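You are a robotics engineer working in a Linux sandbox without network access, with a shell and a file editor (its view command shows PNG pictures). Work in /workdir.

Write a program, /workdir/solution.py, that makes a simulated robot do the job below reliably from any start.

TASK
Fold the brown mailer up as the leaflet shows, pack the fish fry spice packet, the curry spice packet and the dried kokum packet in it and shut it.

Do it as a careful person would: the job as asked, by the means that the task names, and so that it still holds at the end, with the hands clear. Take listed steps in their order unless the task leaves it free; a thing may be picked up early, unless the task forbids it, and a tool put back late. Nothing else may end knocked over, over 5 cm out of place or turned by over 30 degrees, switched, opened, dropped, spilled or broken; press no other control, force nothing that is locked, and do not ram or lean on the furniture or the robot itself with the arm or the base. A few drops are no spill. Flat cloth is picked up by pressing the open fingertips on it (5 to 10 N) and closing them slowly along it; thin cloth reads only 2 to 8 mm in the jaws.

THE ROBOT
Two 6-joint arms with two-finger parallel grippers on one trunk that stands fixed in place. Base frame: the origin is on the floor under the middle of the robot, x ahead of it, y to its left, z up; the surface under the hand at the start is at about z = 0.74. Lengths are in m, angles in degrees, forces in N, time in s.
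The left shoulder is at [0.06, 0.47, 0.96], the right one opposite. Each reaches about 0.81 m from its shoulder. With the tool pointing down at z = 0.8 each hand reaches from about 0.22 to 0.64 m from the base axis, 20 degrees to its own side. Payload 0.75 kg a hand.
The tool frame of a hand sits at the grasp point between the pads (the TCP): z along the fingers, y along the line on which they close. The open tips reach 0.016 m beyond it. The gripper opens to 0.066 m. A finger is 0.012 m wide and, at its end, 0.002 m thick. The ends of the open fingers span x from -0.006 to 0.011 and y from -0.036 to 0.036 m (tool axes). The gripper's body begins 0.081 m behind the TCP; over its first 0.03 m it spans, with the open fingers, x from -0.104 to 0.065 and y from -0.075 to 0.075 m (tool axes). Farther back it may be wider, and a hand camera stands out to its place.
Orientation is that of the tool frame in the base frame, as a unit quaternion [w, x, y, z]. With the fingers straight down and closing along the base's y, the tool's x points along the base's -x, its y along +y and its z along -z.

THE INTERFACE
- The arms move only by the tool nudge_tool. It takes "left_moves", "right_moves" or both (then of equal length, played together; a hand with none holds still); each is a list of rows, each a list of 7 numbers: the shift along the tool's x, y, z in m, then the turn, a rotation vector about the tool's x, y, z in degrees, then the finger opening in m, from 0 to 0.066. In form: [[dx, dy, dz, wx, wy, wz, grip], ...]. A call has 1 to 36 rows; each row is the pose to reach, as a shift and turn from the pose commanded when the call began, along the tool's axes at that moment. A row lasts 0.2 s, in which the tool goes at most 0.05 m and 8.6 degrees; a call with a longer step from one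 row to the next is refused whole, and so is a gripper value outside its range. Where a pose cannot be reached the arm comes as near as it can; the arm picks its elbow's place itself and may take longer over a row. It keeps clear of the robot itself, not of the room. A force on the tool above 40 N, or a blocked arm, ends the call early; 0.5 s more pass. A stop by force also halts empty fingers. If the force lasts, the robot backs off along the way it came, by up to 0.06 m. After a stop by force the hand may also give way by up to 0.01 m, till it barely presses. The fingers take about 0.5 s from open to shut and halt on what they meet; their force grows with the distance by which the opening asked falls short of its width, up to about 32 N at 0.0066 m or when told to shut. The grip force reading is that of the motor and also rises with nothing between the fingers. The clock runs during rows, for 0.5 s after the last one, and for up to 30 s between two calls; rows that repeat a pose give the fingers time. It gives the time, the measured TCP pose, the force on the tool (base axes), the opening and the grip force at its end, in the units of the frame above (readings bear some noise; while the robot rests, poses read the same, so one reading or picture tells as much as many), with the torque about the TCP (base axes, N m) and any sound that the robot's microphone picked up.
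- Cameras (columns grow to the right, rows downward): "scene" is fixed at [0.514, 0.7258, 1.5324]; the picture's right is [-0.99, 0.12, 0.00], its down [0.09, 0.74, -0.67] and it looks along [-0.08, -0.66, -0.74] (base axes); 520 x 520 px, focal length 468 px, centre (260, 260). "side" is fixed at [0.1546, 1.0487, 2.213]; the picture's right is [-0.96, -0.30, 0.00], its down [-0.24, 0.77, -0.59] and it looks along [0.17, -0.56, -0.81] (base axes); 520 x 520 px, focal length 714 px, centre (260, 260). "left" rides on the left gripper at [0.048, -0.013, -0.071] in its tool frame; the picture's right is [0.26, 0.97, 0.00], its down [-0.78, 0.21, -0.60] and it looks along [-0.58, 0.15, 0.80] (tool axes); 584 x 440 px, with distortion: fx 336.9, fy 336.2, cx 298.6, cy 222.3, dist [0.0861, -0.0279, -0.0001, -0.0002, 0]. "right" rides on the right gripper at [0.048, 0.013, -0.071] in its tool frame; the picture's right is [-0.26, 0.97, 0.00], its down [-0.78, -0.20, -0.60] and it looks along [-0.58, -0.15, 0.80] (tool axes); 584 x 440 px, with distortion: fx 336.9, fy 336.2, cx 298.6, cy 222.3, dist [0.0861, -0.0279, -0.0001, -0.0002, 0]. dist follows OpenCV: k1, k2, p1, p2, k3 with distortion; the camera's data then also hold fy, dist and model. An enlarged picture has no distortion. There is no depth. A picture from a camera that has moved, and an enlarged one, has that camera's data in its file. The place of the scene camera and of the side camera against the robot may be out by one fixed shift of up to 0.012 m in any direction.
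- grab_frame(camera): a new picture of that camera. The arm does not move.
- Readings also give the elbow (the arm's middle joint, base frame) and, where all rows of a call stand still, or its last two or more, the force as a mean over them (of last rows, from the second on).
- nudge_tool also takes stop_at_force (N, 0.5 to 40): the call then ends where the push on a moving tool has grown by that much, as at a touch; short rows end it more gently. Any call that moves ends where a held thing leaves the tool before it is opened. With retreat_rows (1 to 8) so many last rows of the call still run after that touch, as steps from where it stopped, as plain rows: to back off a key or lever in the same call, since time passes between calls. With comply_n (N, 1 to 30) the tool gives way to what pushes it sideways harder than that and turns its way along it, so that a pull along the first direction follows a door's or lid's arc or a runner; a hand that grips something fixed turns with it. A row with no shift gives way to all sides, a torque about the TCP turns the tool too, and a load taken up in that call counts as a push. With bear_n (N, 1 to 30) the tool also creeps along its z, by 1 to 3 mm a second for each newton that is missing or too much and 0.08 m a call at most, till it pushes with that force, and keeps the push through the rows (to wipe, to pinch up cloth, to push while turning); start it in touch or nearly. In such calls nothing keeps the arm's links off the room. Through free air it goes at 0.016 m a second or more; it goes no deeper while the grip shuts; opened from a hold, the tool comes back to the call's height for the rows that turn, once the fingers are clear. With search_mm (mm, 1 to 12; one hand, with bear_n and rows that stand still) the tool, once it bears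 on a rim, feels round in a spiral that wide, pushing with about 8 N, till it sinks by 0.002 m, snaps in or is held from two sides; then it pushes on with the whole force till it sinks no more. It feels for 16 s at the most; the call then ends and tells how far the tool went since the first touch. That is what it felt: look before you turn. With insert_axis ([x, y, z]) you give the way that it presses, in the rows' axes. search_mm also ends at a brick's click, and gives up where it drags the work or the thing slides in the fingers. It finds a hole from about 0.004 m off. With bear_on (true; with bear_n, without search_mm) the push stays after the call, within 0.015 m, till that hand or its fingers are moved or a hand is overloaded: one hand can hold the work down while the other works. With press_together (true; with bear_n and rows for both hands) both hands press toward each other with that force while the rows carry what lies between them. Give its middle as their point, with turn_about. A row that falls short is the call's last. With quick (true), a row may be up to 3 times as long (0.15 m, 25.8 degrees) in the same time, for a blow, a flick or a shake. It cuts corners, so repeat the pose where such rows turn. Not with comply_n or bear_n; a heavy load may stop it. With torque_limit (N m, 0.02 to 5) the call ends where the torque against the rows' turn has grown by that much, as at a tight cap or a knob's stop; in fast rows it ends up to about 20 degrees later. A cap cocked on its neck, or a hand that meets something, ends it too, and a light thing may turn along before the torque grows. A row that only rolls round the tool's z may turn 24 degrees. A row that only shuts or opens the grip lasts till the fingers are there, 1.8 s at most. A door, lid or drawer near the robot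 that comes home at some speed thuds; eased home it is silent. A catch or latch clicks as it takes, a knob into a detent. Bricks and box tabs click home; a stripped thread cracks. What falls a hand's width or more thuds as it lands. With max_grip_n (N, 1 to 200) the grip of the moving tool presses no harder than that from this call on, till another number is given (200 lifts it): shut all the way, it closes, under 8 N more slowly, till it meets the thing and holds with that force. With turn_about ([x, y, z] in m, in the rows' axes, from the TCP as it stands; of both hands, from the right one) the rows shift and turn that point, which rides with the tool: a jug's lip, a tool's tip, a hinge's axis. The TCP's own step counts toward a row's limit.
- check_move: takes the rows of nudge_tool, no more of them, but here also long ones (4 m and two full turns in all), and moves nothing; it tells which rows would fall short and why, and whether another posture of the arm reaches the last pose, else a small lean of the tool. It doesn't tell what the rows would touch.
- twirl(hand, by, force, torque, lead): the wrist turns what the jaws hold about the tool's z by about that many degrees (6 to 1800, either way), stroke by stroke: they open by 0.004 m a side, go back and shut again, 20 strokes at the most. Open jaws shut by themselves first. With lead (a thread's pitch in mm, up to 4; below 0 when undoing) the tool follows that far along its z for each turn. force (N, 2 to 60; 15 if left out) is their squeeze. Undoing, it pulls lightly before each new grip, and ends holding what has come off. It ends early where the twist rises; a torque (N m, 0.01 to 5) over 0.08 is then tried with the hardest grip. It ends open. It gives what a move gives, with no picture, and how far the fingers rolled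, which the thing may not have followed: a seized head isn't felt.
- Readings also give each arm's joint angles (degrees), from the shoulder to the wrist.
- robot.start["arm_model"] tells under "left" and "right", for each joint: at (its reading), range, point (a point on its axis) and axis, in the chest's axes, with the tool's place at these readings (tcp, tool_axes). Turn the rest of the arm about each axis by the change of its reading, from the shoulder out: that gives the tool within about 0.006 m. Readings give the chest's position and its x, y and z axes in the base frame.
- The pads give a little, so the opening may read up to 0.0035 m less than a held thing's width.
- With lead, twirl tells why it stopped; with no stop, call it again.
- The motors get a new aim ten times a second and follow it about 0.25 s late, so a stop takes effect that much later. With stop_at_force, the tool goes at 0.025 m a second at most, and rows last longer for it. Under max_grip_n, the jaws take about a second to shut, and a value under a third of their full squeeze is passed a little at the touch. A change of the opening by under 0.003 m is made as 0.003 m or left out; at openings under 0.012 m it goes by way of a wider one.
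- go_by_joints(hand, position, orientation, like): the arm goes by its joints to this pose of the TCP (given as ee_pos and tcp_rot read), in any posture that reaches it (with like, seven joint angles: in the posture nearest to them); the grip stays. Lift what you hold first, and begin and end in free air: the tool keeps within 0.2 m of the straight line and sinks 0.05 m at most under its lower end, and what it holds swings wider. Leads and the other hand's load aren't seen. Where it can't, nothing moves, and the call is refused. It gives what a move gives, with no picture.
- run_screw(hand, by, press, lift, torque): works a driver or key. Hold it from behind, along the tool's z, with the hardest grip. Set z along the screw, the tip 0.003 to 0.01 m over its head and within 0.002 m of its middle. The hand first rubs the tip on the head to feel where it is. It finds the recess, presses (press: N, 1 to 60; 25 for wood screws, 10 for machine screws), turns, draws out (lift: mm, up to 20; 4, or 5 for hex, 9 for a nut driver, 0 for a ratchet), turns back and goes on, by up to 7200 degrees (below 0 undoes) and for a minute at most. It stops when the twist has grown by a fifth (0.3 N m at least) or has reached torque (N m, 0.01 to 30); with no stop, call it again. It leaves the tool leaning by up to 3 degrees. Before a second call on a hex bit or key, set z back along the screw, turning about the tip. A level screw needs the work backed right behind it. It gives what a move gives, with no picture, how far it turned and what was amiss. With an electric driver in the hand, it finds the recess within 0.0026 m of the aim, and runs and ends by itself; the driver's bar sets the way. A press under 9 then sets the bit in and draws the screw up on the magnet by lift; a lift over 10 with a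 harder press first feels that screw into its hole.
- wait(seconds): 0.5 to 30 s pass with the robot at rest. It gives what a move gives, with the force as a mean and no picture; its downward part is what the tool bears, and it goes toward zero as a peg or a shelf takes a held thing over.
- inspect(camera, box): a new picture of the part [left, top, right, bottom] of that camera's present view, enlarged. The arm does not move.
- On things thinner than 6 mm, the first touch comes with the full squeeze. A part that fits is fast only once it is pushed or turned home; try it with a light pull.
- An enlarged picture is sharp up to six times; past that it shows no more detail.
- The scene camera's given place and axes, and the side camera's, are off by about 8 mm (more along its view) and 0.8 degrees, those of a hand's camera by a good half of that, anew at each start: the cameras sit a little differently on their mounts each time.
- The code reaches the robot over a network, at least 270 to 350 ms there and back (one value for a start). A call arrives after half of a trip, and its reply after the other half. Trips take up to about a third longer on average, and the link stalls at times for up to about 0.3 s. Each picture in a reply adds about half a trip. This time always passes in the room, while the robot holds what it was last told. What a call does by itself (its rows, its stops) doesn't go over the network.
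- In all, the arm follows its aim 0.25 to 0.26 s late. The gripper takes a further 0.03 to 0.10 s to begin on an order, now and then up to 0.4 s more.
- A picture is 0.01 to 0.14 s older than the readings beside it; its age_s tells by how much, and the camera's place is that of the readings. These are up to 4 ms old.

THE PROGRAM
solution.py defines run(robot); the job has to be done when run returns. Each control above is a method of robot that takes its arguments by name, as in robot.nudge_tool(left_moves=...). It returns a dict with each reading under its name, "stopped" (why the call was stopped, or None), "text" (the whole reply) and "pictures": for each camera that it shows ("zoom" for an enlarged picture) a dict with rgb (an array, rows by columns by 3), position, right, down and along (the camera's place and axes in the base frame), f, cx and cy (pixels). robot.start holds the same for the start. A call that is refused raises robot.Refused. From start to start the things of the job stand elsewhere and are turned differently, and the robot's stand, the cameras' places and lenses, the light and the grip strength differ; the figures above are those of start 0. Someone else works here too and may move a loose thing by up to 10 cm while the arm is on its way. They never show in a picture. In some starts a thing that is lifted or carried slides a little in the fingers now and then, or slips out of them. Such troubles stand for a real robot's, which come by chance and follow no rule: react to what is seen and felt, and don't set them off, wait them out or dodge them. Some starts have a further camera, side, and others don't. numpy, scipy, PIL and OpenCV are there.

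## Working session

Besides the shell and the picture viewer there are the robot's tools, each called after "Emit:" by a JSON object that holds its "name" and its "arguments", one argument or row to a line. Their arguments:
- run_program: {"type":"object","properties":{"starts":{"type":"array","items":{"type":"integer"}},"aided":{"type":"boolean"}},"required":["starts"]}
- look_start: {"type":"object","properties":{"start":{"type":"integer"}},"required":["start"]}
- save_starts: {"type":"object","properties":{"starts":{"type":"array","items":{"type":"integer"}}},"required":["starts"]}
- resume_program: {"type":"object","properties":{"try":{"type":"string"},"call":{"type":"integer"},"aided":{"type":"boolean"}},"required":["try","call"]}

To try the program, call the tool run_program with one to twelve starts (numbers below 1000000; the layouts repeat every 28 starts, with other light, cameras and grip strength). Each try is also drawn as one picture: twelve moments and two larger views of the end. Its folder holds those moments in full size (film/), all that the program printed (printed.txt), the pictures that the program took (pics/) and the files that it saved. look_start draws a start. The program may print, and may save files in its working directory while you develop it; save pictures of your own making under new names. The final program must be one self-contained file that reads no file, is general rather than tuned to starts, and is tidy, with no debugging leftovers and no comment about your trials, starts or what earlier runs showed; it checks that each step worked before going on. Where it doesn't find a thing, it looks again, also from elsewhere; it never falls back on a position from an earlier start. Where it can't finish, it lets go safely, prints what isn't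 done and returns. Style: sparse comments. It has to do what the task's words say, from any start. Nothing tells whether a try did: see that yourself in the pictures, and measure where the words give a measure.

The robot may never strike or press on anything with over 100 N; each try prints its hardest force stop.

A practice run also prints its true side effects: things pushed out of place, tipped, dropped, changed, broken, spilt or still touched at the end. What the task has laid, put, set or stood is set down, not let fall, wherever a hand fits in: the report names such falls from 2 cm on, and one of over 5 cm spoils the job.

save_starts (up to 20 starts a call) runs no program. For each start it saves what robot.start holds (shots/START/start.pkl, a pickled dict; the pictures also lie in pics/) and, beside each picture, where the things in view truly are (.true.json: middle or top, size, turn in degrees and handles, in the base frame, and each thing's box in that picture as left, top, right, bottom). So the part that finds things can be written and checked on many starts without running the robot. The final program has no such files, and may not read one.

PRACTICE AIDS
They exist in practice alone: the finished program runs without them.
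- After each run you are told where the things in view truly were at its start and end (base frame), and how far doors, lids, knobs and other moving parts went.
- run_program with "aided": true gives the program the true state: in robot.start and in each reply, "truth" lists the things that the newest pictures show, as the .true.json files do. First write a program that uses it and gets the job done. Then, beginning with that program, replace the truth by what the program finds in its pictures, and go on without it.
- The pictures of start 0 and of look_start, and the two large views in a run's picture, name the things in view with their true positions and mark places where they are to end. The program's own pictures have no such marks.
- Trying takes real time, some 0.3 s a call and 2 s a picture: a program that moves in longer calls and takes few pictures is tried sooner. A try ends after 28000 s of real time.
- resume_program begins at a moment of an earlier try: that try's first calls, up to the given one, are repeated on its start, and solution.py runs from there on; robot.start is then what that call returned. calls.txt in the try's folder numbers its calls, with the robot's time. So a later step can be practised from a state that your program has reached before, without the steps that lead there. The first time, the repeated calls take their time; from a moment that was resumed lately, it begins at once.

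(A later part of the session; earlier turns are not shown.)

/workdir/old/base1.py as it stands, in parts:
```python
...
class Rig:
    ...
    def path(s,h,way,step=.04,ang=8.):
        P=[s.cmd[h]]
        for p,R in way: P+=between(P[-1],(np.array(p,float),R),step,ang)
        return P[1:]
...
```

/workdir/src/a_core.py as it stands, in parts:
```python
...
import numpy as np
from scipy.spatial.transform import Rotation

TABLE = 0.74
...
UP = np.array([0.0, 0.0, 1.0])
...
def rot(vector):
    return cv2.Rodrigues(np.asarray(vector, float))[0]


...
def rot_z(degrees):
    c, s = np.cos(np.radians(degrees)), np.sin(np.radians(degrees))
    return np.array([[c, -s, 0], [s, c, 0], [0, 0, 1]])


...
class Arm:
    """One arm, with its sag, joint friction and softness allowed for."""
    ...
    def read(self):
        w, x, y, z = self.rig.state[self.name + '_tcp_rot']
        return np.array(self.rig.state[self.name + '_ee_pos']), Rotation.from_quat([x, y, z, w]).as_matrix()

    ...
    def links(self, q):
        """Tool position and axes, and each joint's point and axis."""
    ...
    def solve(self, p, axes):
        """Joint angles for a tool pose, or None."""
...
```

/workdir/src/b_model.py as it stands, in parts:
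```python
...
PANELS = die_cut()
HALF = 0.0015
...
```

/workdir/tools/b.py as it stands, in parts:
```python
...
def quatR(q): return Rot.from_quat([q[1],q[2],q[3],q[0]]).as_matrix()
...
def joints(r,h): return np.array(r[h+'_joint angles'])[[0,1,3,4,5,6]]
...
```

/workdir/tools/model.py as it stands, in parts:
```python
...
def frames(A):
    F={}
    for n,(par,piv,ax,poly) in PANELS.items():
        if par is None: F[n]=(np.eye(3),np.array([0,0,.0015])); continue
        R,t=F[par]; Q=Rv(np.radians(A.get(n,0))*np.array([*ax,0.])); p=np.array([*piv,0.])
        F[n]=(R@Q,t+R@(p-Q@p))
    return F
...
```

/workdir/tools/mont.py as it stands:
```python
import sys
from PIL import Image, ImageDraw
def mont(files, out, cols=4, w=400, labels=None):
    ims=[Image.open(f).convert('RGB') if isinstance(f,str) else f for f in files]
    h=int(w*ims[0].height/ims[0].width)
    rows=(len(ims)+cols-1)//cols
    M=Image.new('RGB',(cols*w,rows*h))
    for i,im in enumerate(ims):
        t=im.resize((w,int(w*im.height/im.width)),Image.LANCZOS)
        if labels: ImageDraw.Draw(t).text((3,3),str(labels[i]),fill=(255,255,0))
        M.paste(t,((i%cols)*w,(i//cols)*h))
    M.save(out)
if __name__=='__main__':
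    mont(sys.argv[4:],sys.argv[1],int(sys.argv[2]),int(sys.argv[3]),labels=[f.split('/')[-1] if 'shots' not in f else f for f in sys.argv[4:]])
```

View /workdir/view/m1.png

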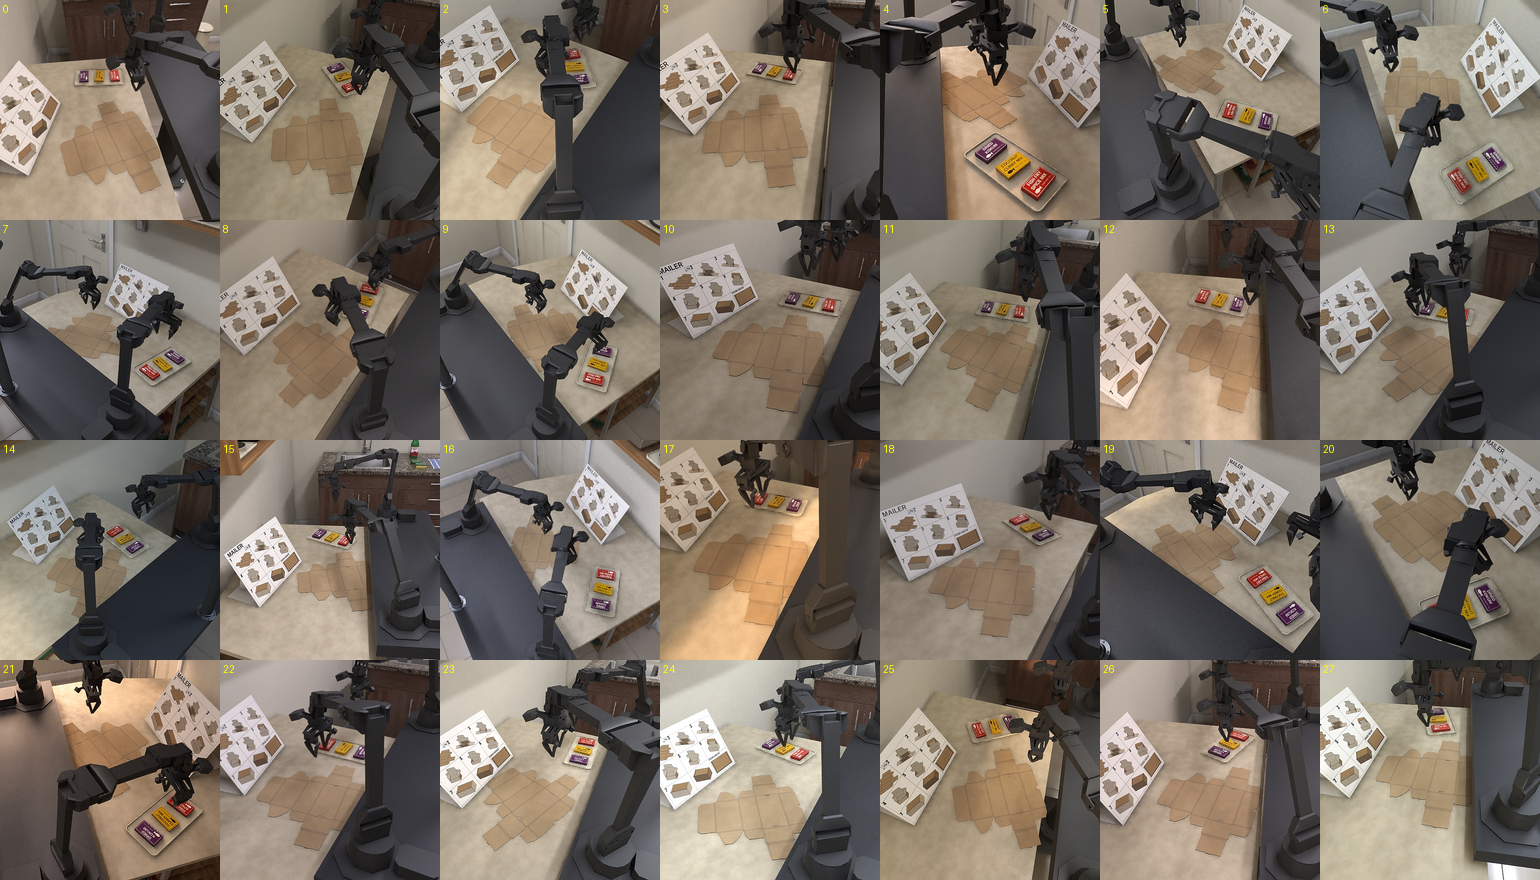

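```bash
cd /workdir; cat > tools/ortho.py <<'E'
import sys,pickle; sys.path.insert(0,'/workdir/tools')
import numpy as np,cv2
from PIL import Image
S=pickle.load(open('/workdir/runs/005_start11/shots.pkl','rb'))
ims=[S[i]['pic']['rgb'] for i in (1,4,5,8)]
print([i.shape for i in ims])
ims=[cv2.resize(i,(700,530)) for i in ims]
Image.fromarray(np.vstack([np.hstack(ims[:2]),np.hstack(ims[2:])])).save('/workdir/view/m1.png')
E
python3 tools/ortho.py; python3 - <<'E'
import pickle,numpy as np,sys; sys.path.insert(0,'/workdir/tools')
from b import *
for n in range(0,28,4):
    d=pickle.load(open(f'/workdir/shots/{n}/start.pkl','rb'))
    for h in ('left','right'):
        p=d['pictures'][h]; R=quatR(d[h+'_tcp_rot']); print(n,h,(R.T@(p['position']-d[h+'_ee_pos'])*1e3).round(1),(R.T@p['along']).round(3),p['f'],p['cx'],p['cy'],p['dist'][:2],p['rgb'].shape)
E
```

```text
[(443, 584, 3), (443, 584, 3), (443, 584, 3), (443, 584, 3)]
0 left [ 47.1 -12.8 -71.6] [-0.577  0.153  0.802] 336.9 298.6 222.3 [ 0.0861 -0.0279] (440, 584, 3)
0 right [ 47.6  12.  -71.1] [-0.575 -0.155  0.803] 336.9 298.6 222.3 [ 0.0861 -0.0279] (440, 584, 3)
4 left [ 48.7 -13.2 -71.1] [-0.576  0.152  0.803] 336.9 298.6 222.3 [ 0.0861 -0.0279] (440, 584, 3)
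4 right [ 48.   13.5 -70.7] [-0.576 -0.155  0.803] 336.9 298.6 222.3 [ 0.0861 -0.0279] (440, 584, 3)
8 left [ 47.9 -13.8 -71.3] [-0.575  0.153  0.803] 336.9 298.6 222.3 [ 0.0861 -0.0279] (440, 584, 3)
8 right [ 48.8  12.3 -70.8] [-0.575 -0.152  0.804] 336.9 298.6 222.3 [ 0.0861 -0.0279] (440, 584, 3)
12 left [ 48.2 -12.3 -70.6] [-0.575  0.153  0.803] 336.9 298.6 222.3 [ 0.0861 -0.0279] (440, 584, 3)
12 right [ 47.9  13.4 -70.7] [-0.575 -0.153  0.803] 336.9 298.6 222.3 [ 0.0861 -0.0279] (440, 584, 3)
16 left [ 47.6 -12.3 -71.5] [-0.577  0.152  0.802] 336.9 298.6 222.3 [ 0.0861 -0.0279] (440, 584, 3)
16 right [ 47.8  12.1 -70.7] [-0.577 -0.154  0.802] 336.9 298.6 222.3 [ 0.0861 -0.0279] (440, 584, 3)
20 left [ 47.5 -12.2 -71.5] [-0.575  0.154  0.804] 336.9 298.6 222.3 [ 0.0861 -0.0279] (440, 584, 3)
20 right [ 47.1  12.4 -70.8] [-0.575 -0.154  0.803] 336.9 298.6 222.3 [ 0.0861 -0.0279] (440, 584, 3)
24 left [ 48.  -12.1 -71.4] [-0.577  0.154  0.802] 336.9 298.6 222.3 [ 0.0861 -0.0279] (440, 584, 3)
24 right [ 47.5  12.3 -70.8] [-0.576 -0.152  0.803] 336.9 298.6 222.3 [ 0.0861 -0.0279] (440, 584, 3)
```

View /workdir/view/m1.png

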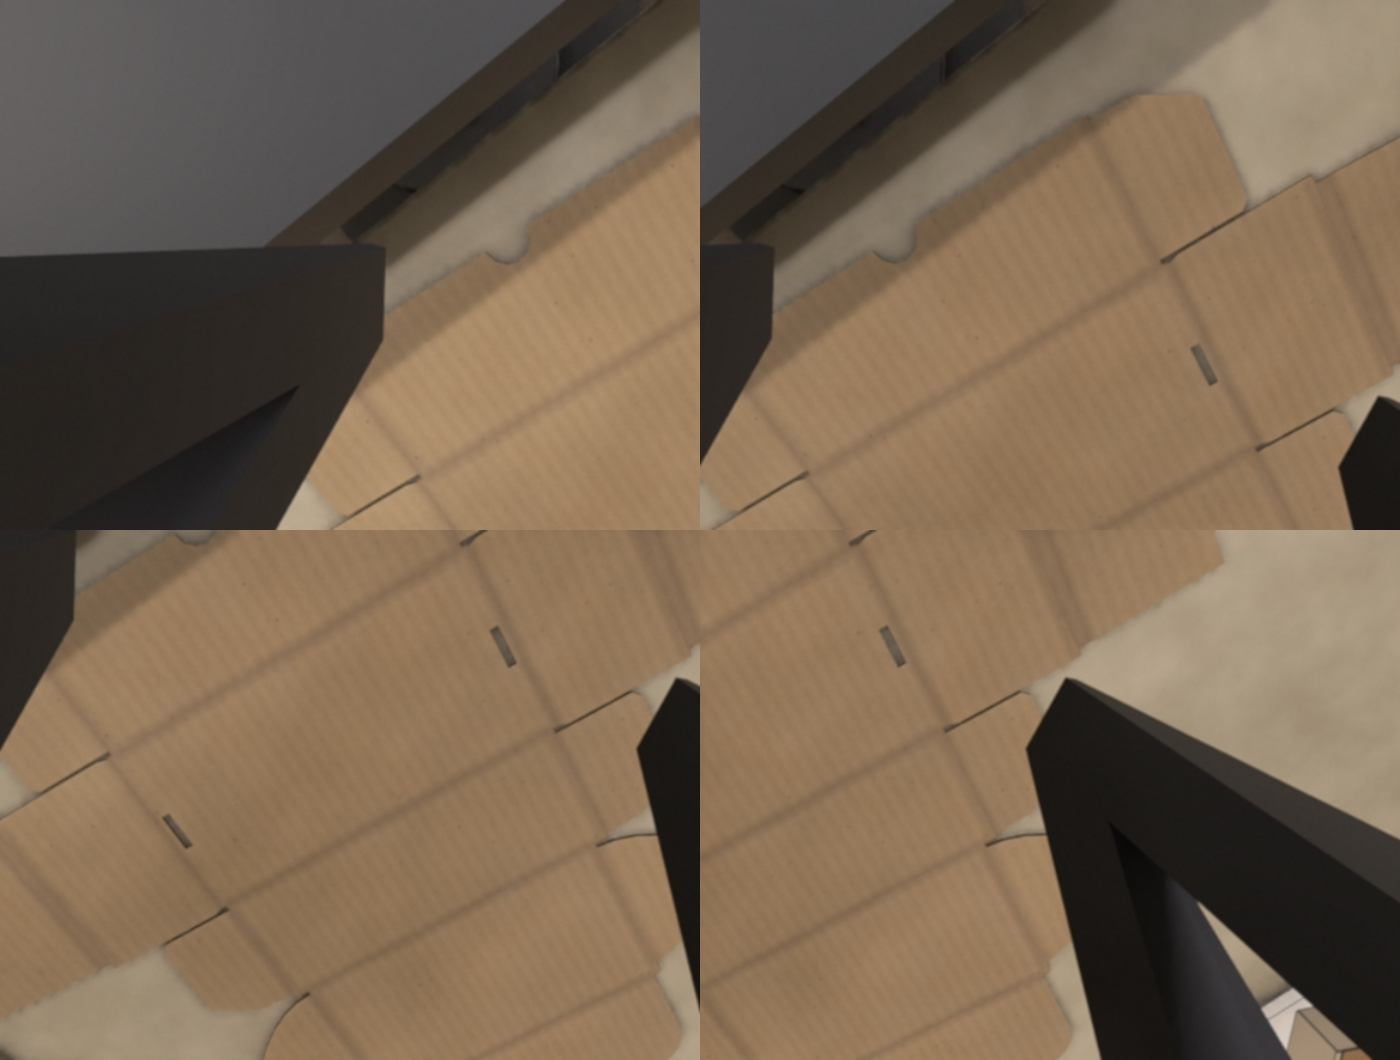

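```bash
cd /workdir; cat > src/c_sight.py <<'E'


# ---------------------------------------------------------------- fitting shapes to pictures

class Picture:
    """A camera picture as brightness and warmth of colour, with the dark robot masked out."""

    def __init__(self, shot):
        self.rgb = shot['rgb']
        self.place = np.array(shot['position'], float)
        self.axes = np.column_stack([shot['right'], shot['down'], shot['along']])
        self.focal = np.array([shot['f'], shot.get('fy', shot['f'])])
        self.centre = np.array([shot['cx'], shot['cy']]) - 0.5
        self.bend = shot.get('dist', (0, 0))[:2]
        self.logs = np.log(cv2.GaussianBlur(self.rgb.astype(np.float32), (0, 0), 0.7) + 4)
        self.light = self.logs.mean(2)
        self.warm = self.logs[..., 0] - self.logs[..., 2]
        dark = (self.light < np.percentile(self.light, 75) - 0.9).astype(np.uint8)
        dark = cv2.morphologyEx(dark, cv2.MORPH_OPEN, np.ones((7, 7)))
        self.free = 1 - cv2.dilate(dark, np.ones((9, 9))).astype(np.float32)

    def pixels(self, points):
        """Where points given in the camera's axes appear."""
        flat = points[..., :2] / np.maximum(points[..., 2:], 1e-3)
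        square = np.minimum((flat ** 2).sum(-1, keepdims=True), 1.5)
        return flat * (1 + self.bend[0] * square + self.bend[1] * square ** 2) * self.focal + self.centre

    def sample(self, layer, pixels):
        flat = pixels.reshape(len(pixels), -1, 2).astype(np.float32)
        values = cv2.remap(layer, flat[..., 0], flat[..., 1], cv2.INTER_LINEAR)
        return values.reshape(pixels.shape[:-1] + layer.shape[2:])

    def across(self, ends, normals, offsets, *layers):
        """Mean profiles of the layers across line pieces."""
        line = ends[:, :1] + (ends[:, 1:] - ends[:, :1]) * np.linspace(0, 1, 9)[:, None]
        grid = line[:, :, None] + (offsets[..., None] * normals[:, None])[:, None]
        return [self.sample(layer, grid).mean(1) for layer in layers]


def drop(profiles, width):
    """Height of a downward step at each place of the profiles."""
    return -2.5 * width * gaussian_filter1d(profiles, width, axis=1, order=1)


def dip(profiles, width):
    return 2.8 * width ** 2 * gaussian_filter1d(profiles, width, axis=1, order=2)


def peaks(scores, offsets, count=5):
    """Offsets and heights of each profile's highest peaks."""
    before, here, after = scores[:, :-2], scores[:, 1:-1], scores[:, 2:]
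    heights = np.where((here > before) & (here >= after) & (before > 0) & (after > 0), here, 0)
    places = offsets[:, 1:-1] + (offsets[:, 1:2] - offsets[:, :1]) * (before - after) / np.minimum(
        2 * (before - 2 * here + after), -1e-6)
    best = np.argsort(-heights, 1)[:, :count]
    return np.take_along_axis(places, best, 1), np.take_along_axis(heights, best, 1)


def associate(slopes, places, odds, noise, mean, cov, beam=60):
    """Kalman filter over the pieces that follows the likeliest choices among their peaks."""
    means, covs, scores = mean[None], cov[None], np.zeros(1)
    for i in np.argsort(-odds.max(1) ** 2 / (odds.sum(1) + 1)):
        gains = covs @ slopes[i]
        spread = (gains @ slopes[i] + noise[i] ** 2)[:, None]
        errors = places[i] - (means @ slopes[i])[:, None]
        options = np.log(odds[i] + 1e-9) - errors ** 2 / (2 * spread) - np.log(2 * np.pi * spread) / 2
        options = np.column_stack([options, np.full(len(means), MISSED)])
        settled = spread < 4 * noise[i] ** 2
        options[settled & (options < options.max(1, keepdims=True))] = -np.inf
        options += scores[:, None]
        best = np.argsort(-options.ravel())[:beam]
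        parent, choice = np.divmod(best[options.ravel()[best] > options.max() - 25], options.shape[1])
        step = gains[parent] / spread[parent] * (choice < odds.shape[1])[:, None]
        means = means[parent] + step * errors[parent, choice % odds.shape[1]][:, None]
        covs = covs[parent] - step[:, :, None] * gains[parent][:, None]
        scores = options[parent, choice]
    return means[0], covs[0], scores[0]


MISSED = -0.7


def fit(picture, shape, mean, cov, rounds=3):
    """Improve an estimate so that the shape's lines lie on those of the picture.

    shape(x) picks line pieces and returns a function that gives their ends in the camera's axes,
    a point on the inner side of each, and a function that rates profiles across them.
    """
    x, result = mean, (mean, cov, 0.0)
    for turn in range(rounds):
        ends_at, inner, rate = shape(x)
        points = ends_at(x)
        ends = picture.pixels(points)
        middle, run = ends.mean(1), ends[:, 1] - ends[:, 0]
        length = np.linalg.norm(run, axis=1)
        normals = run[:, ::-1] * [1, -1] / (length[:, None] + 1e-9)
        normals *= np.where(((picture.pixels(inner) - middle) * normals).sum(1) > 0, -1, 1)[:, None]
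        slopes = np.column_stack([((picture.pixels(ends_at(x + 1e-5 * e)).mean(1) - middle) * normals).sum(1) / 1e-5
                                  for e in np.eye(len(x))])
        doubt = np.sqrt(((slopes @ cov) * slopes).sum(1))
        reach = np.clip(3 * doubt, 5, 75) if turn < rounds - 1 else np.full(len(doubt), 5)
        spacing = np.clip(0.0008 * picture.focal[0] / np.maximum(points[:, :, 2].mean(1), 0.02), 1, 2.5)
        offsets = spacing[:, None] * np.arange(-reach.max() - 6, reach.max() + 7)
        scores, worth, noise = rate(ends, normals, offsets)
        scores = scores * (np.abs(offsets) < (reach + 3 * spacing)[:, None])
        places, heights = peaks(scores, offsets)
        odds = worth[:, None] * np.minimum(heights, 1.3) ** 2 * np.minimum(length / 15, 1)[:, None]
        use = (points[:, :, 2].min(1) > 0.03) & (length > 4) & (odds.max(1) > 0.5)
        if not use.any():
            break
        step, after, score = associate(slopes[use], places[use], odds[use], (noise * spacing)[use], mean - x, cov)
        picture.shown = ends, normals, use, places, odds, slopes @ step  #dev
        x = x + step
        result = x, after, score
    return result


def cut_lines():
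    """Short pieces of the blank's edges and creases: panel, both ends, outward direction, is a crease."""
    pieces = []
    for index, (name, (_, _, _, outline)) in enumerate(PANELS.items()):
        corners = np.array(outline)
        hinges = [(np.array(point), np.array(axis)) for other, (parent, point, axis, _) in PANELS.items()
                  if parent and name in (other, parent)]
        for a, b in zip(corners, np.roll(corners, -1, 0)):
            length = np.linalg.norm(b - a)
            way = (b - a) / length
            out = way[::-1] * [1, -1]
            out *= np.sign(out @ (a - corners.mean(0)))
            crease = [i for i, (point, axis) in enumerate(hinges) if abs(axis @ out) < 1e-6 and abs((a - point) @ out) < 1e-3]
            if length < 0.018 or crease and (name == 'base' or crease[0] > 0):
                continue
            cuts = np.linspace(0.003, length - 0.003, max(1, round(length / 0.024)) + 1)
            pieces += [(index, [a + way * s, a + way * t], out, bool(crease)) for s, t in zip(cuts, cuts[1:])]
    base = list(PANELS).index('base')
    pieces += [(base, [(-0.009, y), (0.009, y)], (0, np.sign(y)), True) for y in (SLOT, -SLOT)]
    panel, ends, out, crease = map(np.array, zip(*pieces))
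    return panel, np.pad(ends, ((0, 0), (0, 0), (0, 1))), np.pad(out, ((0, 0), (0, 1))), crease


SLOT = 0.0972
LINES = cut_lines()


def depths(rays, axes, shifts):
    """How far along the rays, in their own lengths, each panel is met."""
    result = np.full((len(PANELS), len(rays)), np.inf)
    for i, (_, _, _, outline) in enumerate(PANELS.values()):
        t = (shifts[i] @ axes[i][:, 2]) / (rays @ axes[i][:, 2] + 1e-12)
        local = ((rays * t[:, None] - shifts[i]) @ axes[i])[:, None, :2] - outline
        sides = np.roll(outline, -1, 0) - np.array(outline)
        turns = np.sign(sides[:, 0] * local[..., 1] - sides[:, 1] * local[..., 0])
        inside = (np.abs(turns.sum(1)) == len(outline)) & (t > 0)
        result[i, inside] = t[inside]
    return result


def mailer_shape(picture, placed):
    """The mailer's visible lines; placed(x) gives each panel's axes and shift in the camera's axes."""
    def shape(x):
        panel, ends, out, crease = LINES
        axes, shifts = placed(x)
        middle = np.einsum('nij,nj->ni', axes[panel], ends.mean(1)) + shifts[panel]
        outward = np.einsum('nij,nj->ni', axes[panel], out)
        facing = -np.sign((axes[panel][:, :, 2] * middle).sum(1))
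        rim = ((outward * middle).sum(1) < 0) & ~crease
        ends = ends + (np.where(rim, -facing, facing) * HALF)[:, None, None] * UP
        distance = np.linalg.norm(middle, axis=1)
        seen = depths(middle, axes, shifts).min(0) > 1 - 0.005 / distance
        backed = np.isfinite(depths(middle + outward * 0.004, axes, shifts).min(0))[seen]
        panel, ends, crease = panel[seen], ends[seen], crease[seen]

        def ends_at(y):
            axes, shifts = placed(y)
            return np.einsum('nij,nkj->nki', axes[panel], ends) + shifts[panel][:, None]

        def rate(pixels, normals, offsets):
            light, warm, free = picture.across(pixels, normals, offsets, picture.light, picture.warm, picture.free)
            outline = drop(warm, 1.6) / 0.18
            line = dip(light, 1.8) / np.where(crease, 0.06, 0.15)[:, None]
            step = np.abs(drop(light, 1.2)) / 0.2
            scores = np.where(crease[:, None], line, np.where(backed[:, None], np.maximum(line, step), outline))
            scores = scores * (minimum_filter1d(free, 5, axis=1) > 0.8)
            return scores, np.where(crease | backed, 15, 40), np.where(backed & ~crease, 1.3, 0.9)

        return ends_at, (middle - outward * 0.004)[seen], rate
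    return shape
E
sed -i 's/^from scipy.spatial.transform import Rotation/from scipy.ndimage import gaussian_filter1d, minimum_filter1d\n&/' src/a_core.py
cat > tools/v.py <<'E'
import sys,pickle,glob,time,json; sys.path.insert(0,'/workdir/tools')
for f in sorted(glob.glob('/workdir/src/[a-x]*.py')): exec(compile(open(f).read(),f,'exec'))
from PIL import Image
from mont import mont
np.set_printoptions(precision=4,suppress=True,linewidth=200)
def shots(tag): return pickle.load(open(sorted(glob.glob(f'/workdir/runs/{tag}*'))[-1]+'/shots.pkl','rb'))
def draw(pic,k=2):
    im=cv2.resize(pic.rgb,None,fx=k,fy=k); ends,nr,use,pl,odds,pred=pic.shown
    for e,n,u,p,o,d in zip(ends,nr,use,pl,odds,pred):
        if np.abs(e).max()>2000: continue
        hit=u and (np.abs(p-d)<2.5)[o>1].any(); a,b=((e+n*d+.5)*k).astype(int)
        cv2.line(im,tuple(a),tuple(b),(0,255,0) if hit else (255,0,0) if u else (0,80,255),1)
    return Image.fromarray(im)
E
cat > /tmp/t1.py <<'E'
exec(open('/workdir/tools/v.py').read())
S=[s for s in shots('005') if s['box'] is None]
m=[t for s in S for t in s['truth'] if t['name']=='brown mailer'][0]; print(m)
O=np.array([*m['centre'][:2],TABLE]); M=rot_z(m['yaw']+90)
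F=frames({}); A=np.array([M@a for a,_ in F.values()]); T=np.array([O+M@t for _,t in F.values()])
ims=[]
for s in S:
    pic=Picture(s['pic']); h=s['cam']; p=np.array(s['r'][h+'_ee_pos'])
    def placed(x):
        Q=rot(x[3:]); R=Q@pic.axes; c=p+x[:3]+Q@(pic.place-p)
        return R.T@A,(T-c)@R
    t=time.time(); x,P,sc=fit(pic,mailer_shape(pic,placed),np.zeros(6),np.diag([.007]*3+[.05]*3)**2)
    print(h[0],p.round(2),(x[:3]*1e3).round(1),np.degrees(x[3:]).round(1),'sd',(np.sqrt(np.diag(P))[:3]*1e3).round(1),'%.0f %.1fs'%(sc,time.time()-t)); ims.append(draw(pic,1))
mont(ims[::3],'/workdir/view/m1.png',3,520)
E
python3 /tmp/t1.py
```

```text
Traceback (most recent call last):
  File "/tmp/t1.py", line 3, in <module>
    m=[t for s in S for t in s['truth'] if t['name']=='brown mailer'][0]; print(m)
                             ~^^^^^^^^^
TypeError: 'NoneType' object is not iterable
```

View /workdir/view/m1.png

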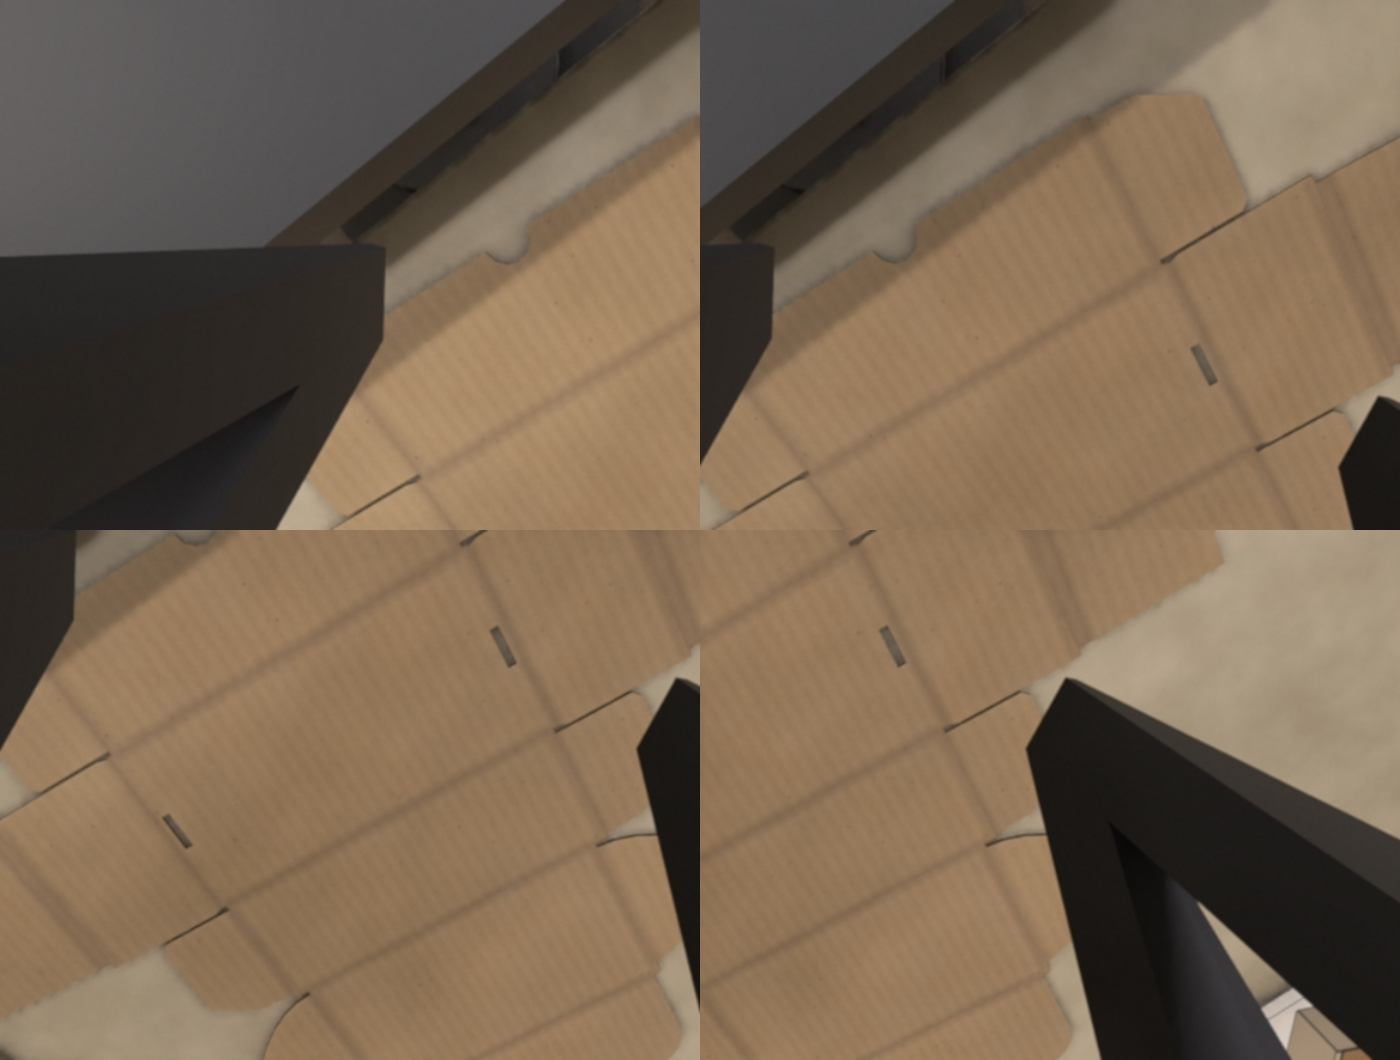

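```bash
cd /workdir; cat >> tools/v.py <<'E'
def truth(n):
    return {t['name']:t for f in glob.glob(f'/workdir/shots/{n}/pics/*.true.json') for t in json.load(open(f))['things']}
E
sed -i "s/^m=\[t.*/m=truth(11)['brown mailer']/" /tmp/t1.py; python3 /tmp/t1.py
```

```text
l [0.26 0.1  1.05] [ 1.5 -5.7 -7.9] [-0.5  0.1  1.7] sd [0.6 1.  0.5] 230 0.1s
l [0.24 0.13 0.95] [ 3.2 -7.3 -7.2] [-0.9  0.2  2. ] sd [0.3 0.6 0.6] 162 0.0s
l [0.2  0.18 0.89] [  5.1 -10.   -5.1] [-1.1  0.4  2.1] sd [0.4 0.4 0.6] 141 0.0s
l [0.31 0.08 0.84] [ 4.4 -8.3 -7.7] [-0.7  0.1  2.2] sd [0.4 0.6 0.5] 68 0.0s
l [0.27 0.03 0.87] [ 6.4 -2.8 -7.4] [-0.7  0.3  2. ] sd [0.2 0.6 0.4] 105 0.0s
l [0.34 0.13 0.87] [ 0.3 -8.7 -7.7] [-1.   0.3  2. ] sd [0.4 0.3 0.4] 96 0.0s
l [0.34 0.18 0.82] [  2.2 -11.3  -3.5] [-0.8  0.3  2.1] sd [0.4 0.3 0.4] 99 0.0s
l [0.45 0.15 0.83] [-3.8 -7.8 -4.1] [-0.8  0.8  2. ] sd [0.4 0.5 0.4] 103 0.0s
l [0.24 0.06 0.84] [ 8.6 -4.3 -5.4] [-0.8  0.7  2.2] sd [0.3 0.7 0.4] 108 0.0s
l [0.28 0.07 0.81] [ 8.4 -6.9 -4.8] [-1.   0.4  2.4] sd [0.4 0.8 0.6] 68 0.0s
l [0.26 0.12 0.9 ] [ 3.7 -7.5 -8. ] [-0.9  0.2  2. ] sd [0.3 0.5 0.4] 121 0.0s
r [ 0.24 -0.05  0.95] [ 2.7 -0.9 -4.2] [ 1.6  1.3 -3.8] sd [0.4 0.5 0.5] 186 0.1s
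r [ 0.2  -0.1   0.88] [ 5.2 -2.2 -3.7] [ 2.   1.9 -4.4] sd [0.4 0.3 0.6] 167 0.0s
r [ 0.32 -0.    0.83] [ 4.3 -0.8 -5.2] [ 1.8  1.  -4.1] sd [0.4 0.6 0.6] 72 0.0s
r [0.27 0.05 0.87] [ 1.4 -5.1 -4.9] [ 1.5  1.3 -3.5] sd [0.2 0.5 0.3] 113 0.0s
r [ 0.35 -0.06  0.86] [ 4.4  2.7 -4.6] [ 2.3  1.  -4. ] sd [0.4 0.3 0.5] 114 0.0s
r [ 0.35 -0.1   0.81] [10.4  2.5 -1. ] [ 1.8  1.4 -5. ] sd [0.4 0.3 0.4] 111 0.0s
r [ 0.45 -0.08  0.83] [6.1 8.8 2. ] [ 1.9  2.5 -4.3] sd [0.4 0.5 0.4] 125 0.0s
r [0.25 0.02 0.84] [ 5.  -6.3 -6.3] [ 2.   2.4 -4.1] sd [0.3 0.6 0.4] 119 0.0s
r [0.28 0.   0.8 ] [ 6.  -4.5 -4.7] [ 2.1  1.7 -4.1] sd [0.5 0.6 0.7] 77 0.0s
r [ 0.26 -0.04  0.9 ] [ 3.1 -1.1 -4.7] [ 1.7  1.1 -4.1] sd [0.3 0.5 0.5] 135 0.0s
r [ 0.3  -0.25  0.92] [16.  -3.1  4.1] [ 1.6  2.5 -4.3] sd [1.1 0.7 1. ] 171 0.0s
l [0.36 0.05 0.9 ] [ 6.3 -1.9 -8.1] [-0.8  0.1  2. ] sd [0.3 0.9 0.5] 79 0.0s
r [ 0.3  -0.25  0.92] [16.5 -2.8  3.7] [ 1.6  2.5 -4.3] sd [1.  0.7 1. ] 176 0.0s
l [0.36 0.05 0.9 ] [ 0.5  4.6 -7.2] [-0.6  0.8  1.9] sd [1.  0.7 0.5] 70 0.0s
r [ 0.3  -0.25  0.92] [15.8 -2.8  4.4] [ 1.5  2.5 -4.4] sd [1.1 0.7 1. ] 176 0.0s
l [0.36 0.05 0.9 ] [-0.8  5.6 -5.3] [-1.5  0.3  2.5] sd [1.1 1.7 0.5] 15 0.0s
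```

```bash
cd /workdir; cat > /tmp/t2.py <<'E'
exec(open('/workdir/tools/v.py').read())
from scipy.optimize import least_squares
S=[s for s in shots('005') if s['box'] is None][:23]
m=truth(11)['brown mailer']
O=np.array([*m['centre'][:2],TABLE]); M=rot_z(m['yaw']+90)
F=frames({}); A=np.array([M@a for a,_ in F.values()]); T=np.array([O+M@t for _,t in F.values()])
D={'left':[],'right':[]}
class R0: pass
for s in S:
    pic=Picture(s['pic']); h=s['cam']; p=np.array(s['r'][h+'_ee_pos'])
    def placed(x):
        Q=rot(x[3:]); R=Q@pic.axes; c=p+x[:3]+Q@(pic.place-p)
        return R.T@A,(T-c)@R
    x,P,sc=fit(pic,mailer_shape(pic,placed),np.zeros(6),np.diag([.007]*3+[.05]*3)**2)
    g=R0(); g.state=s['r']; a=Arm(g,h); q=a.joints(); _,R,pts,sp=a.links(q)
    Jq=np.c_[np.cross(sp,p-pts),sp].T
    rig=np.eye(6); rig[:3,3:]=np.cross(np.eye(3),p-[.35,0,.8]).T
    mo=np.zeros((6,6)); mo[:3,:3]=R; mo[3:,3:]=R; mo[:3,3:]=np.cross(R.T,p-pic.place).T
    tau=Jq[2]*.2*[0,1,1,1,1,0]
    D[h].append(dict(x=x,P=P,joint=Jq,rigid=rig,mount=mo,flex=Jq*Jq[2],p=p))
sd=dict(joint=[.03]*6,rigid=[.02]*3+[.06]*3,mount=[.004]*3+[.008]*3,flex=[.05]*6)
for h in D:
  for use in (['rigid','mount'],['joint','mount'],['rigid','mount','joint'],['rigid','mount','joint','flex']):
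    H=[np.hstack([d[k] for k in use]) for d in D[h]]; W=[np.linalg.inv(d['P']+np.diag([.0005]*3+[.002]*3)**2) for d in D[h]]
    s0=np.concatenate([sd[k] for k in use]); N=sum(a.T@w@a for a,w in zip(H,W))+np.diag(s0**-2.); z=np.linalg.solve(N,sum(a.T@w@d['x'] for a,w,d in zip(H,W,D[h])))
    r=np.array([d['x']-a@z for a,d in zip(H,D[h])]); print(h,use,'rms',(r[:,:3].std(0)*1e3).round(1),np.degrees(r[:,3:].std(0)).round(2))
    print('    ',*[(k,np.r_[z[6*i:6*i+3]*(1e3 if k in('rigid','mount') else 57.3),z[6*i+3:6*i+6]*57.3].round(1)) for i,k in enumerate(use)])
E
python3 /tmp/t2.py | sed 's/array//g; s/  */ /g'
```

```text
left ['rigid', 'mount'] rms [1.4 0.9 1. ] [0.1 0.1 0.17]
 ('rigid', ([ 1.9, -4.1, 1.2, -0.8, 0.3, 1.3])) ('mount', ([-5.1, 1.3, 7.3, -0.1, -0.1, -0.8]))
left ['joint', 'mount'] rms [0.4 0.7 0.4] [0.08 0.11 0.09]
 ('joint', ([-0.1, -0. , -0.2, 0.8, -0.1, 1.5])) ('mount', ([-6.2, -0.3, 9.2, -0.1, -0.2, -0.1]))
left ['rigid', 'mount', 'joint'] rms [0.2 0.5 0.4] [0.08 0.06 0.07]
 ('rigid', ([-0.6, 1. , -3.4, 0.2, 0.2, 0.5])) ('mount', ([-6.1, 0.7, 8.5, -0.1, -0.3, -0.1])) ('joint', ([-0.1, -0.2, -0.5, 0.7, 0.1, 1.1]))
left ['rigid', 'mount', 'joint', 'flex'] rms [0.2 0.5 0.4] [0.08 0.06 0.07]
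 ('rigid', ([ 0.2, -0.1, -4.9, 0.2, 0.2, 0.5])) ('mount', ([-6. , 0.7, 7.7, -0.1, -0.2, -0.1])) ('joint', ([-0.1, -0.7, -0.3, 0.7, 0.1, 1.1])) ('flex', ([ 0. , -0.7, -0.1, 0.3, 0.9, 0. ]))
right ['rigid', 'mount'] rms [5.2 3.1 5. ] [0.3 0.22 0.39]
 ('rigid', ([-0.4, 4. , 1.1, 1.7, 1.5, -2.1])) ('mount', ([ 1. , -7.7, 4.8, 0.6, -0.1, 2. ]))
right ['joint', 'mount'] rms [1. 1.1 1.1] [0.15 0.15 0.14]
 ('joint', ([-0.7, -0.1, 0.2, 2.3, -0.8, 2.3])) ('mount', ([-0.5, -5.8, 4.1, 0.2, -0.5, 0.2]))
right ['rigid', 'mount', 'joint'] rms [0.5 1. 0.5] [0.12 0.09 0.1 ]
 ('rigid', ([ 2.9, -4.1, 3.7, 0.1, -0.4, 0.2])) ('mount', ([-1.7, -4.6, 4.8, 0.1, -0.4, 0.2])) ('joint', ([-0.3, 0.4, -0.1, 2.4, -0.9, 2.9]))
right ['rigid', 'mount', 'joint', 'flex'] rms [0.5 0.9 0.5] [0.12 0.09 0.09]
 ('rigid', ([ 3.3, -3.4, 3.7, 0.2, -0.4, 0.2])) ('mount', ([-1.7, -4.5, 4.5, 0.1, -0.3, 0.2])) ('joint', ([-0.3, 0.1, 0.2, 2.4, -0.9, 2.9])) ('flex', ([ 0. , -0.6, 0.7, 0.4, -0.6, 0. ]))
```

```bash
cd /workdir; cat > /tmp/t3.py <<'E'
exec(open('/workdir/tools/v.py').read())
from scipy.optimize import least_squares
from scipy.sparse import lil_matrix
def lines(g):
    x0,x1,z,yi,yo,a,b,c,d=g; L=[]
    for k in(1,-1):
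        for s,t in((.001,.008),(.008,.016),(.016,.024),(.024,.032)):
            L.append([[x1+a*u,k*(yo+b*u),z-u] for u in(s,t)]); L.append([[x0-c*u,k*(yi+d*u),z-u] for u in(s,t)])
        for s,t in((.1,.5),(.5,.9)): L.append([[x0+(x1-x0)*u,k*yi,z] for u in(s,t)])
    return np.array(L)
G=np.array([-.003,.009,.016,.033,.035,.276,.36,.316,.052])
data=[]
for n in range(28):
    d=pickle.load(open(f'/workdir/shots/{n}/start.pkl','rb'))
    for h in('left','right'):
        pic=Picture(d['pictures'][h]); w,x,y,z=d[h+'_tcp_rot']; R=Rotation.from_quat([x,y,z,w]).as_matrix()
        data.append((pic,R.T@(pic.place-d[h+'_ee_pos']),R.T@pic.axes,h))
def cam(L,c,A,x): return (L-c-x[:3])@(rot(x[3:])@A)
sd=np.array([.003]*3+[.005]*3)
for it in range(3):
    obs=[];X=[];L=lines(G)
    for pic,c,A,h in data:
        def shape(x):
            inner=L.mean(1)*[0,1,1]+[.003,0,-.004]; inner[:,1]=np.sign(inner[:,1])*(.034+.2*(.016-inner[:,2]))
            def rate(px,nr,off):
                l,=pic.across(px,nr,off,pic.light); ok=((px>3)&(px<[580,436])).all((1,2))
                return -drop(l,1.)/.7*ok[:,None],np.full(len(l),60),np.full(len(l),1.5 if it==0 else .7)
            return (lambda y:cam(L,c,A,y)),cam(inner,c,A,x),rate
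        x,P,sc=fit(pic,shape,np.zeros(6),np.diag((sd*1.5)**2)); e,nr,use,pl,odds,pred=pic.shown
        ok=use&(odds[:,0]>15)&(np.abs(pl[:,0])<4); obs.append((e.mean(1)+nr*pl[:,:1],nr,ok)); X.append(x)
    good=[i for i,o in enumerate(obs) if o[2].sum()>=15]
    def res(v):
        L=lines(v[:9]); r=[(v[2]-.016)/.0003*np.ones(1),(v[3]-.033)/.0001*np.ones(1),(v[4]-.035)/.0005*np.ones(1)]
        for j,i in enumerate(good):
            pic,c,A,h=data[i]; x=v[9+6*j:15+6*j]; m,nr,ok=obs[i]
            r+=[((pic.pixels(cam(L,c,A,x)).mean(1)-m)*nr).sum(1)[ok]/.5,x/sd]
        return np.concatenate(r)
    o=least_squares(res,np.r_[G,np.concatenate([X[i] for i in good])],x_scale=.01,loss='soft_l1',f_scale=2,max_nfev=15); G=o.x[:9]; X=o.x[9:].reshape(-1,6)*[1e3,1e3,1e3,57.3,57.3,57.3]
    print(len(good),G,'rms',o.fun.std().round(2))
for h in('left','right'):
    k=[j for j,i in enumerate(good) if data[i][3]==h]; print(h,X[k].mean(0).round(2),X[k].std(0).round(2))
print([(data[i][3],X[j].round(1)) for j,i in enumerate(good) if i//2 in(11,12)])
mont([draw(data[i][0],1) for i in good[:2]],'/workdir/view/m1.png',2,584)
E
time python3 /tmp/t3.py
```

```text
14 [-0.0055  0.0041  0.0166  0.0328  0.0355  0.228   0.3712  0.3385  0.0876] rms 0.88
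55 [-0.002   0.0075  0.0159  0.0329  0.0357  0.215   0.4009  0.3463  0.0925] rms 0.58
55 [-0.002   0.0075  0.0159  0.0329  0.0357  0.2147  0.4017  0.3459  0.0923] rms 0.58
left [-0.96 -0.73 -0.29  0.   -0.05 -0.07] [4.45 2.44 5.23 0.13 0.19 0.23]
right [ 0.85  0.09  0.53 -0.04  0.04  0.07] [3.72 2.77 4.37 0.19 0.15 0.22]
[('left', array([-8.8,  1.1,  9.7, -0.2, -0.2,  0.2])), ('right', array([-3.3, -5.6,  5.9,  0.3, -0.1, -0.2])), ('left', array([ 8.2,  0.7, -7.3, -0.2, -0. ,  0.1])), ('right', array([ 2.1, -2.5,  1.7,  0.1,  0.3, -0.2]))]
real	0m10.492s
user	0m12.693s
sys	0m0.438s
```

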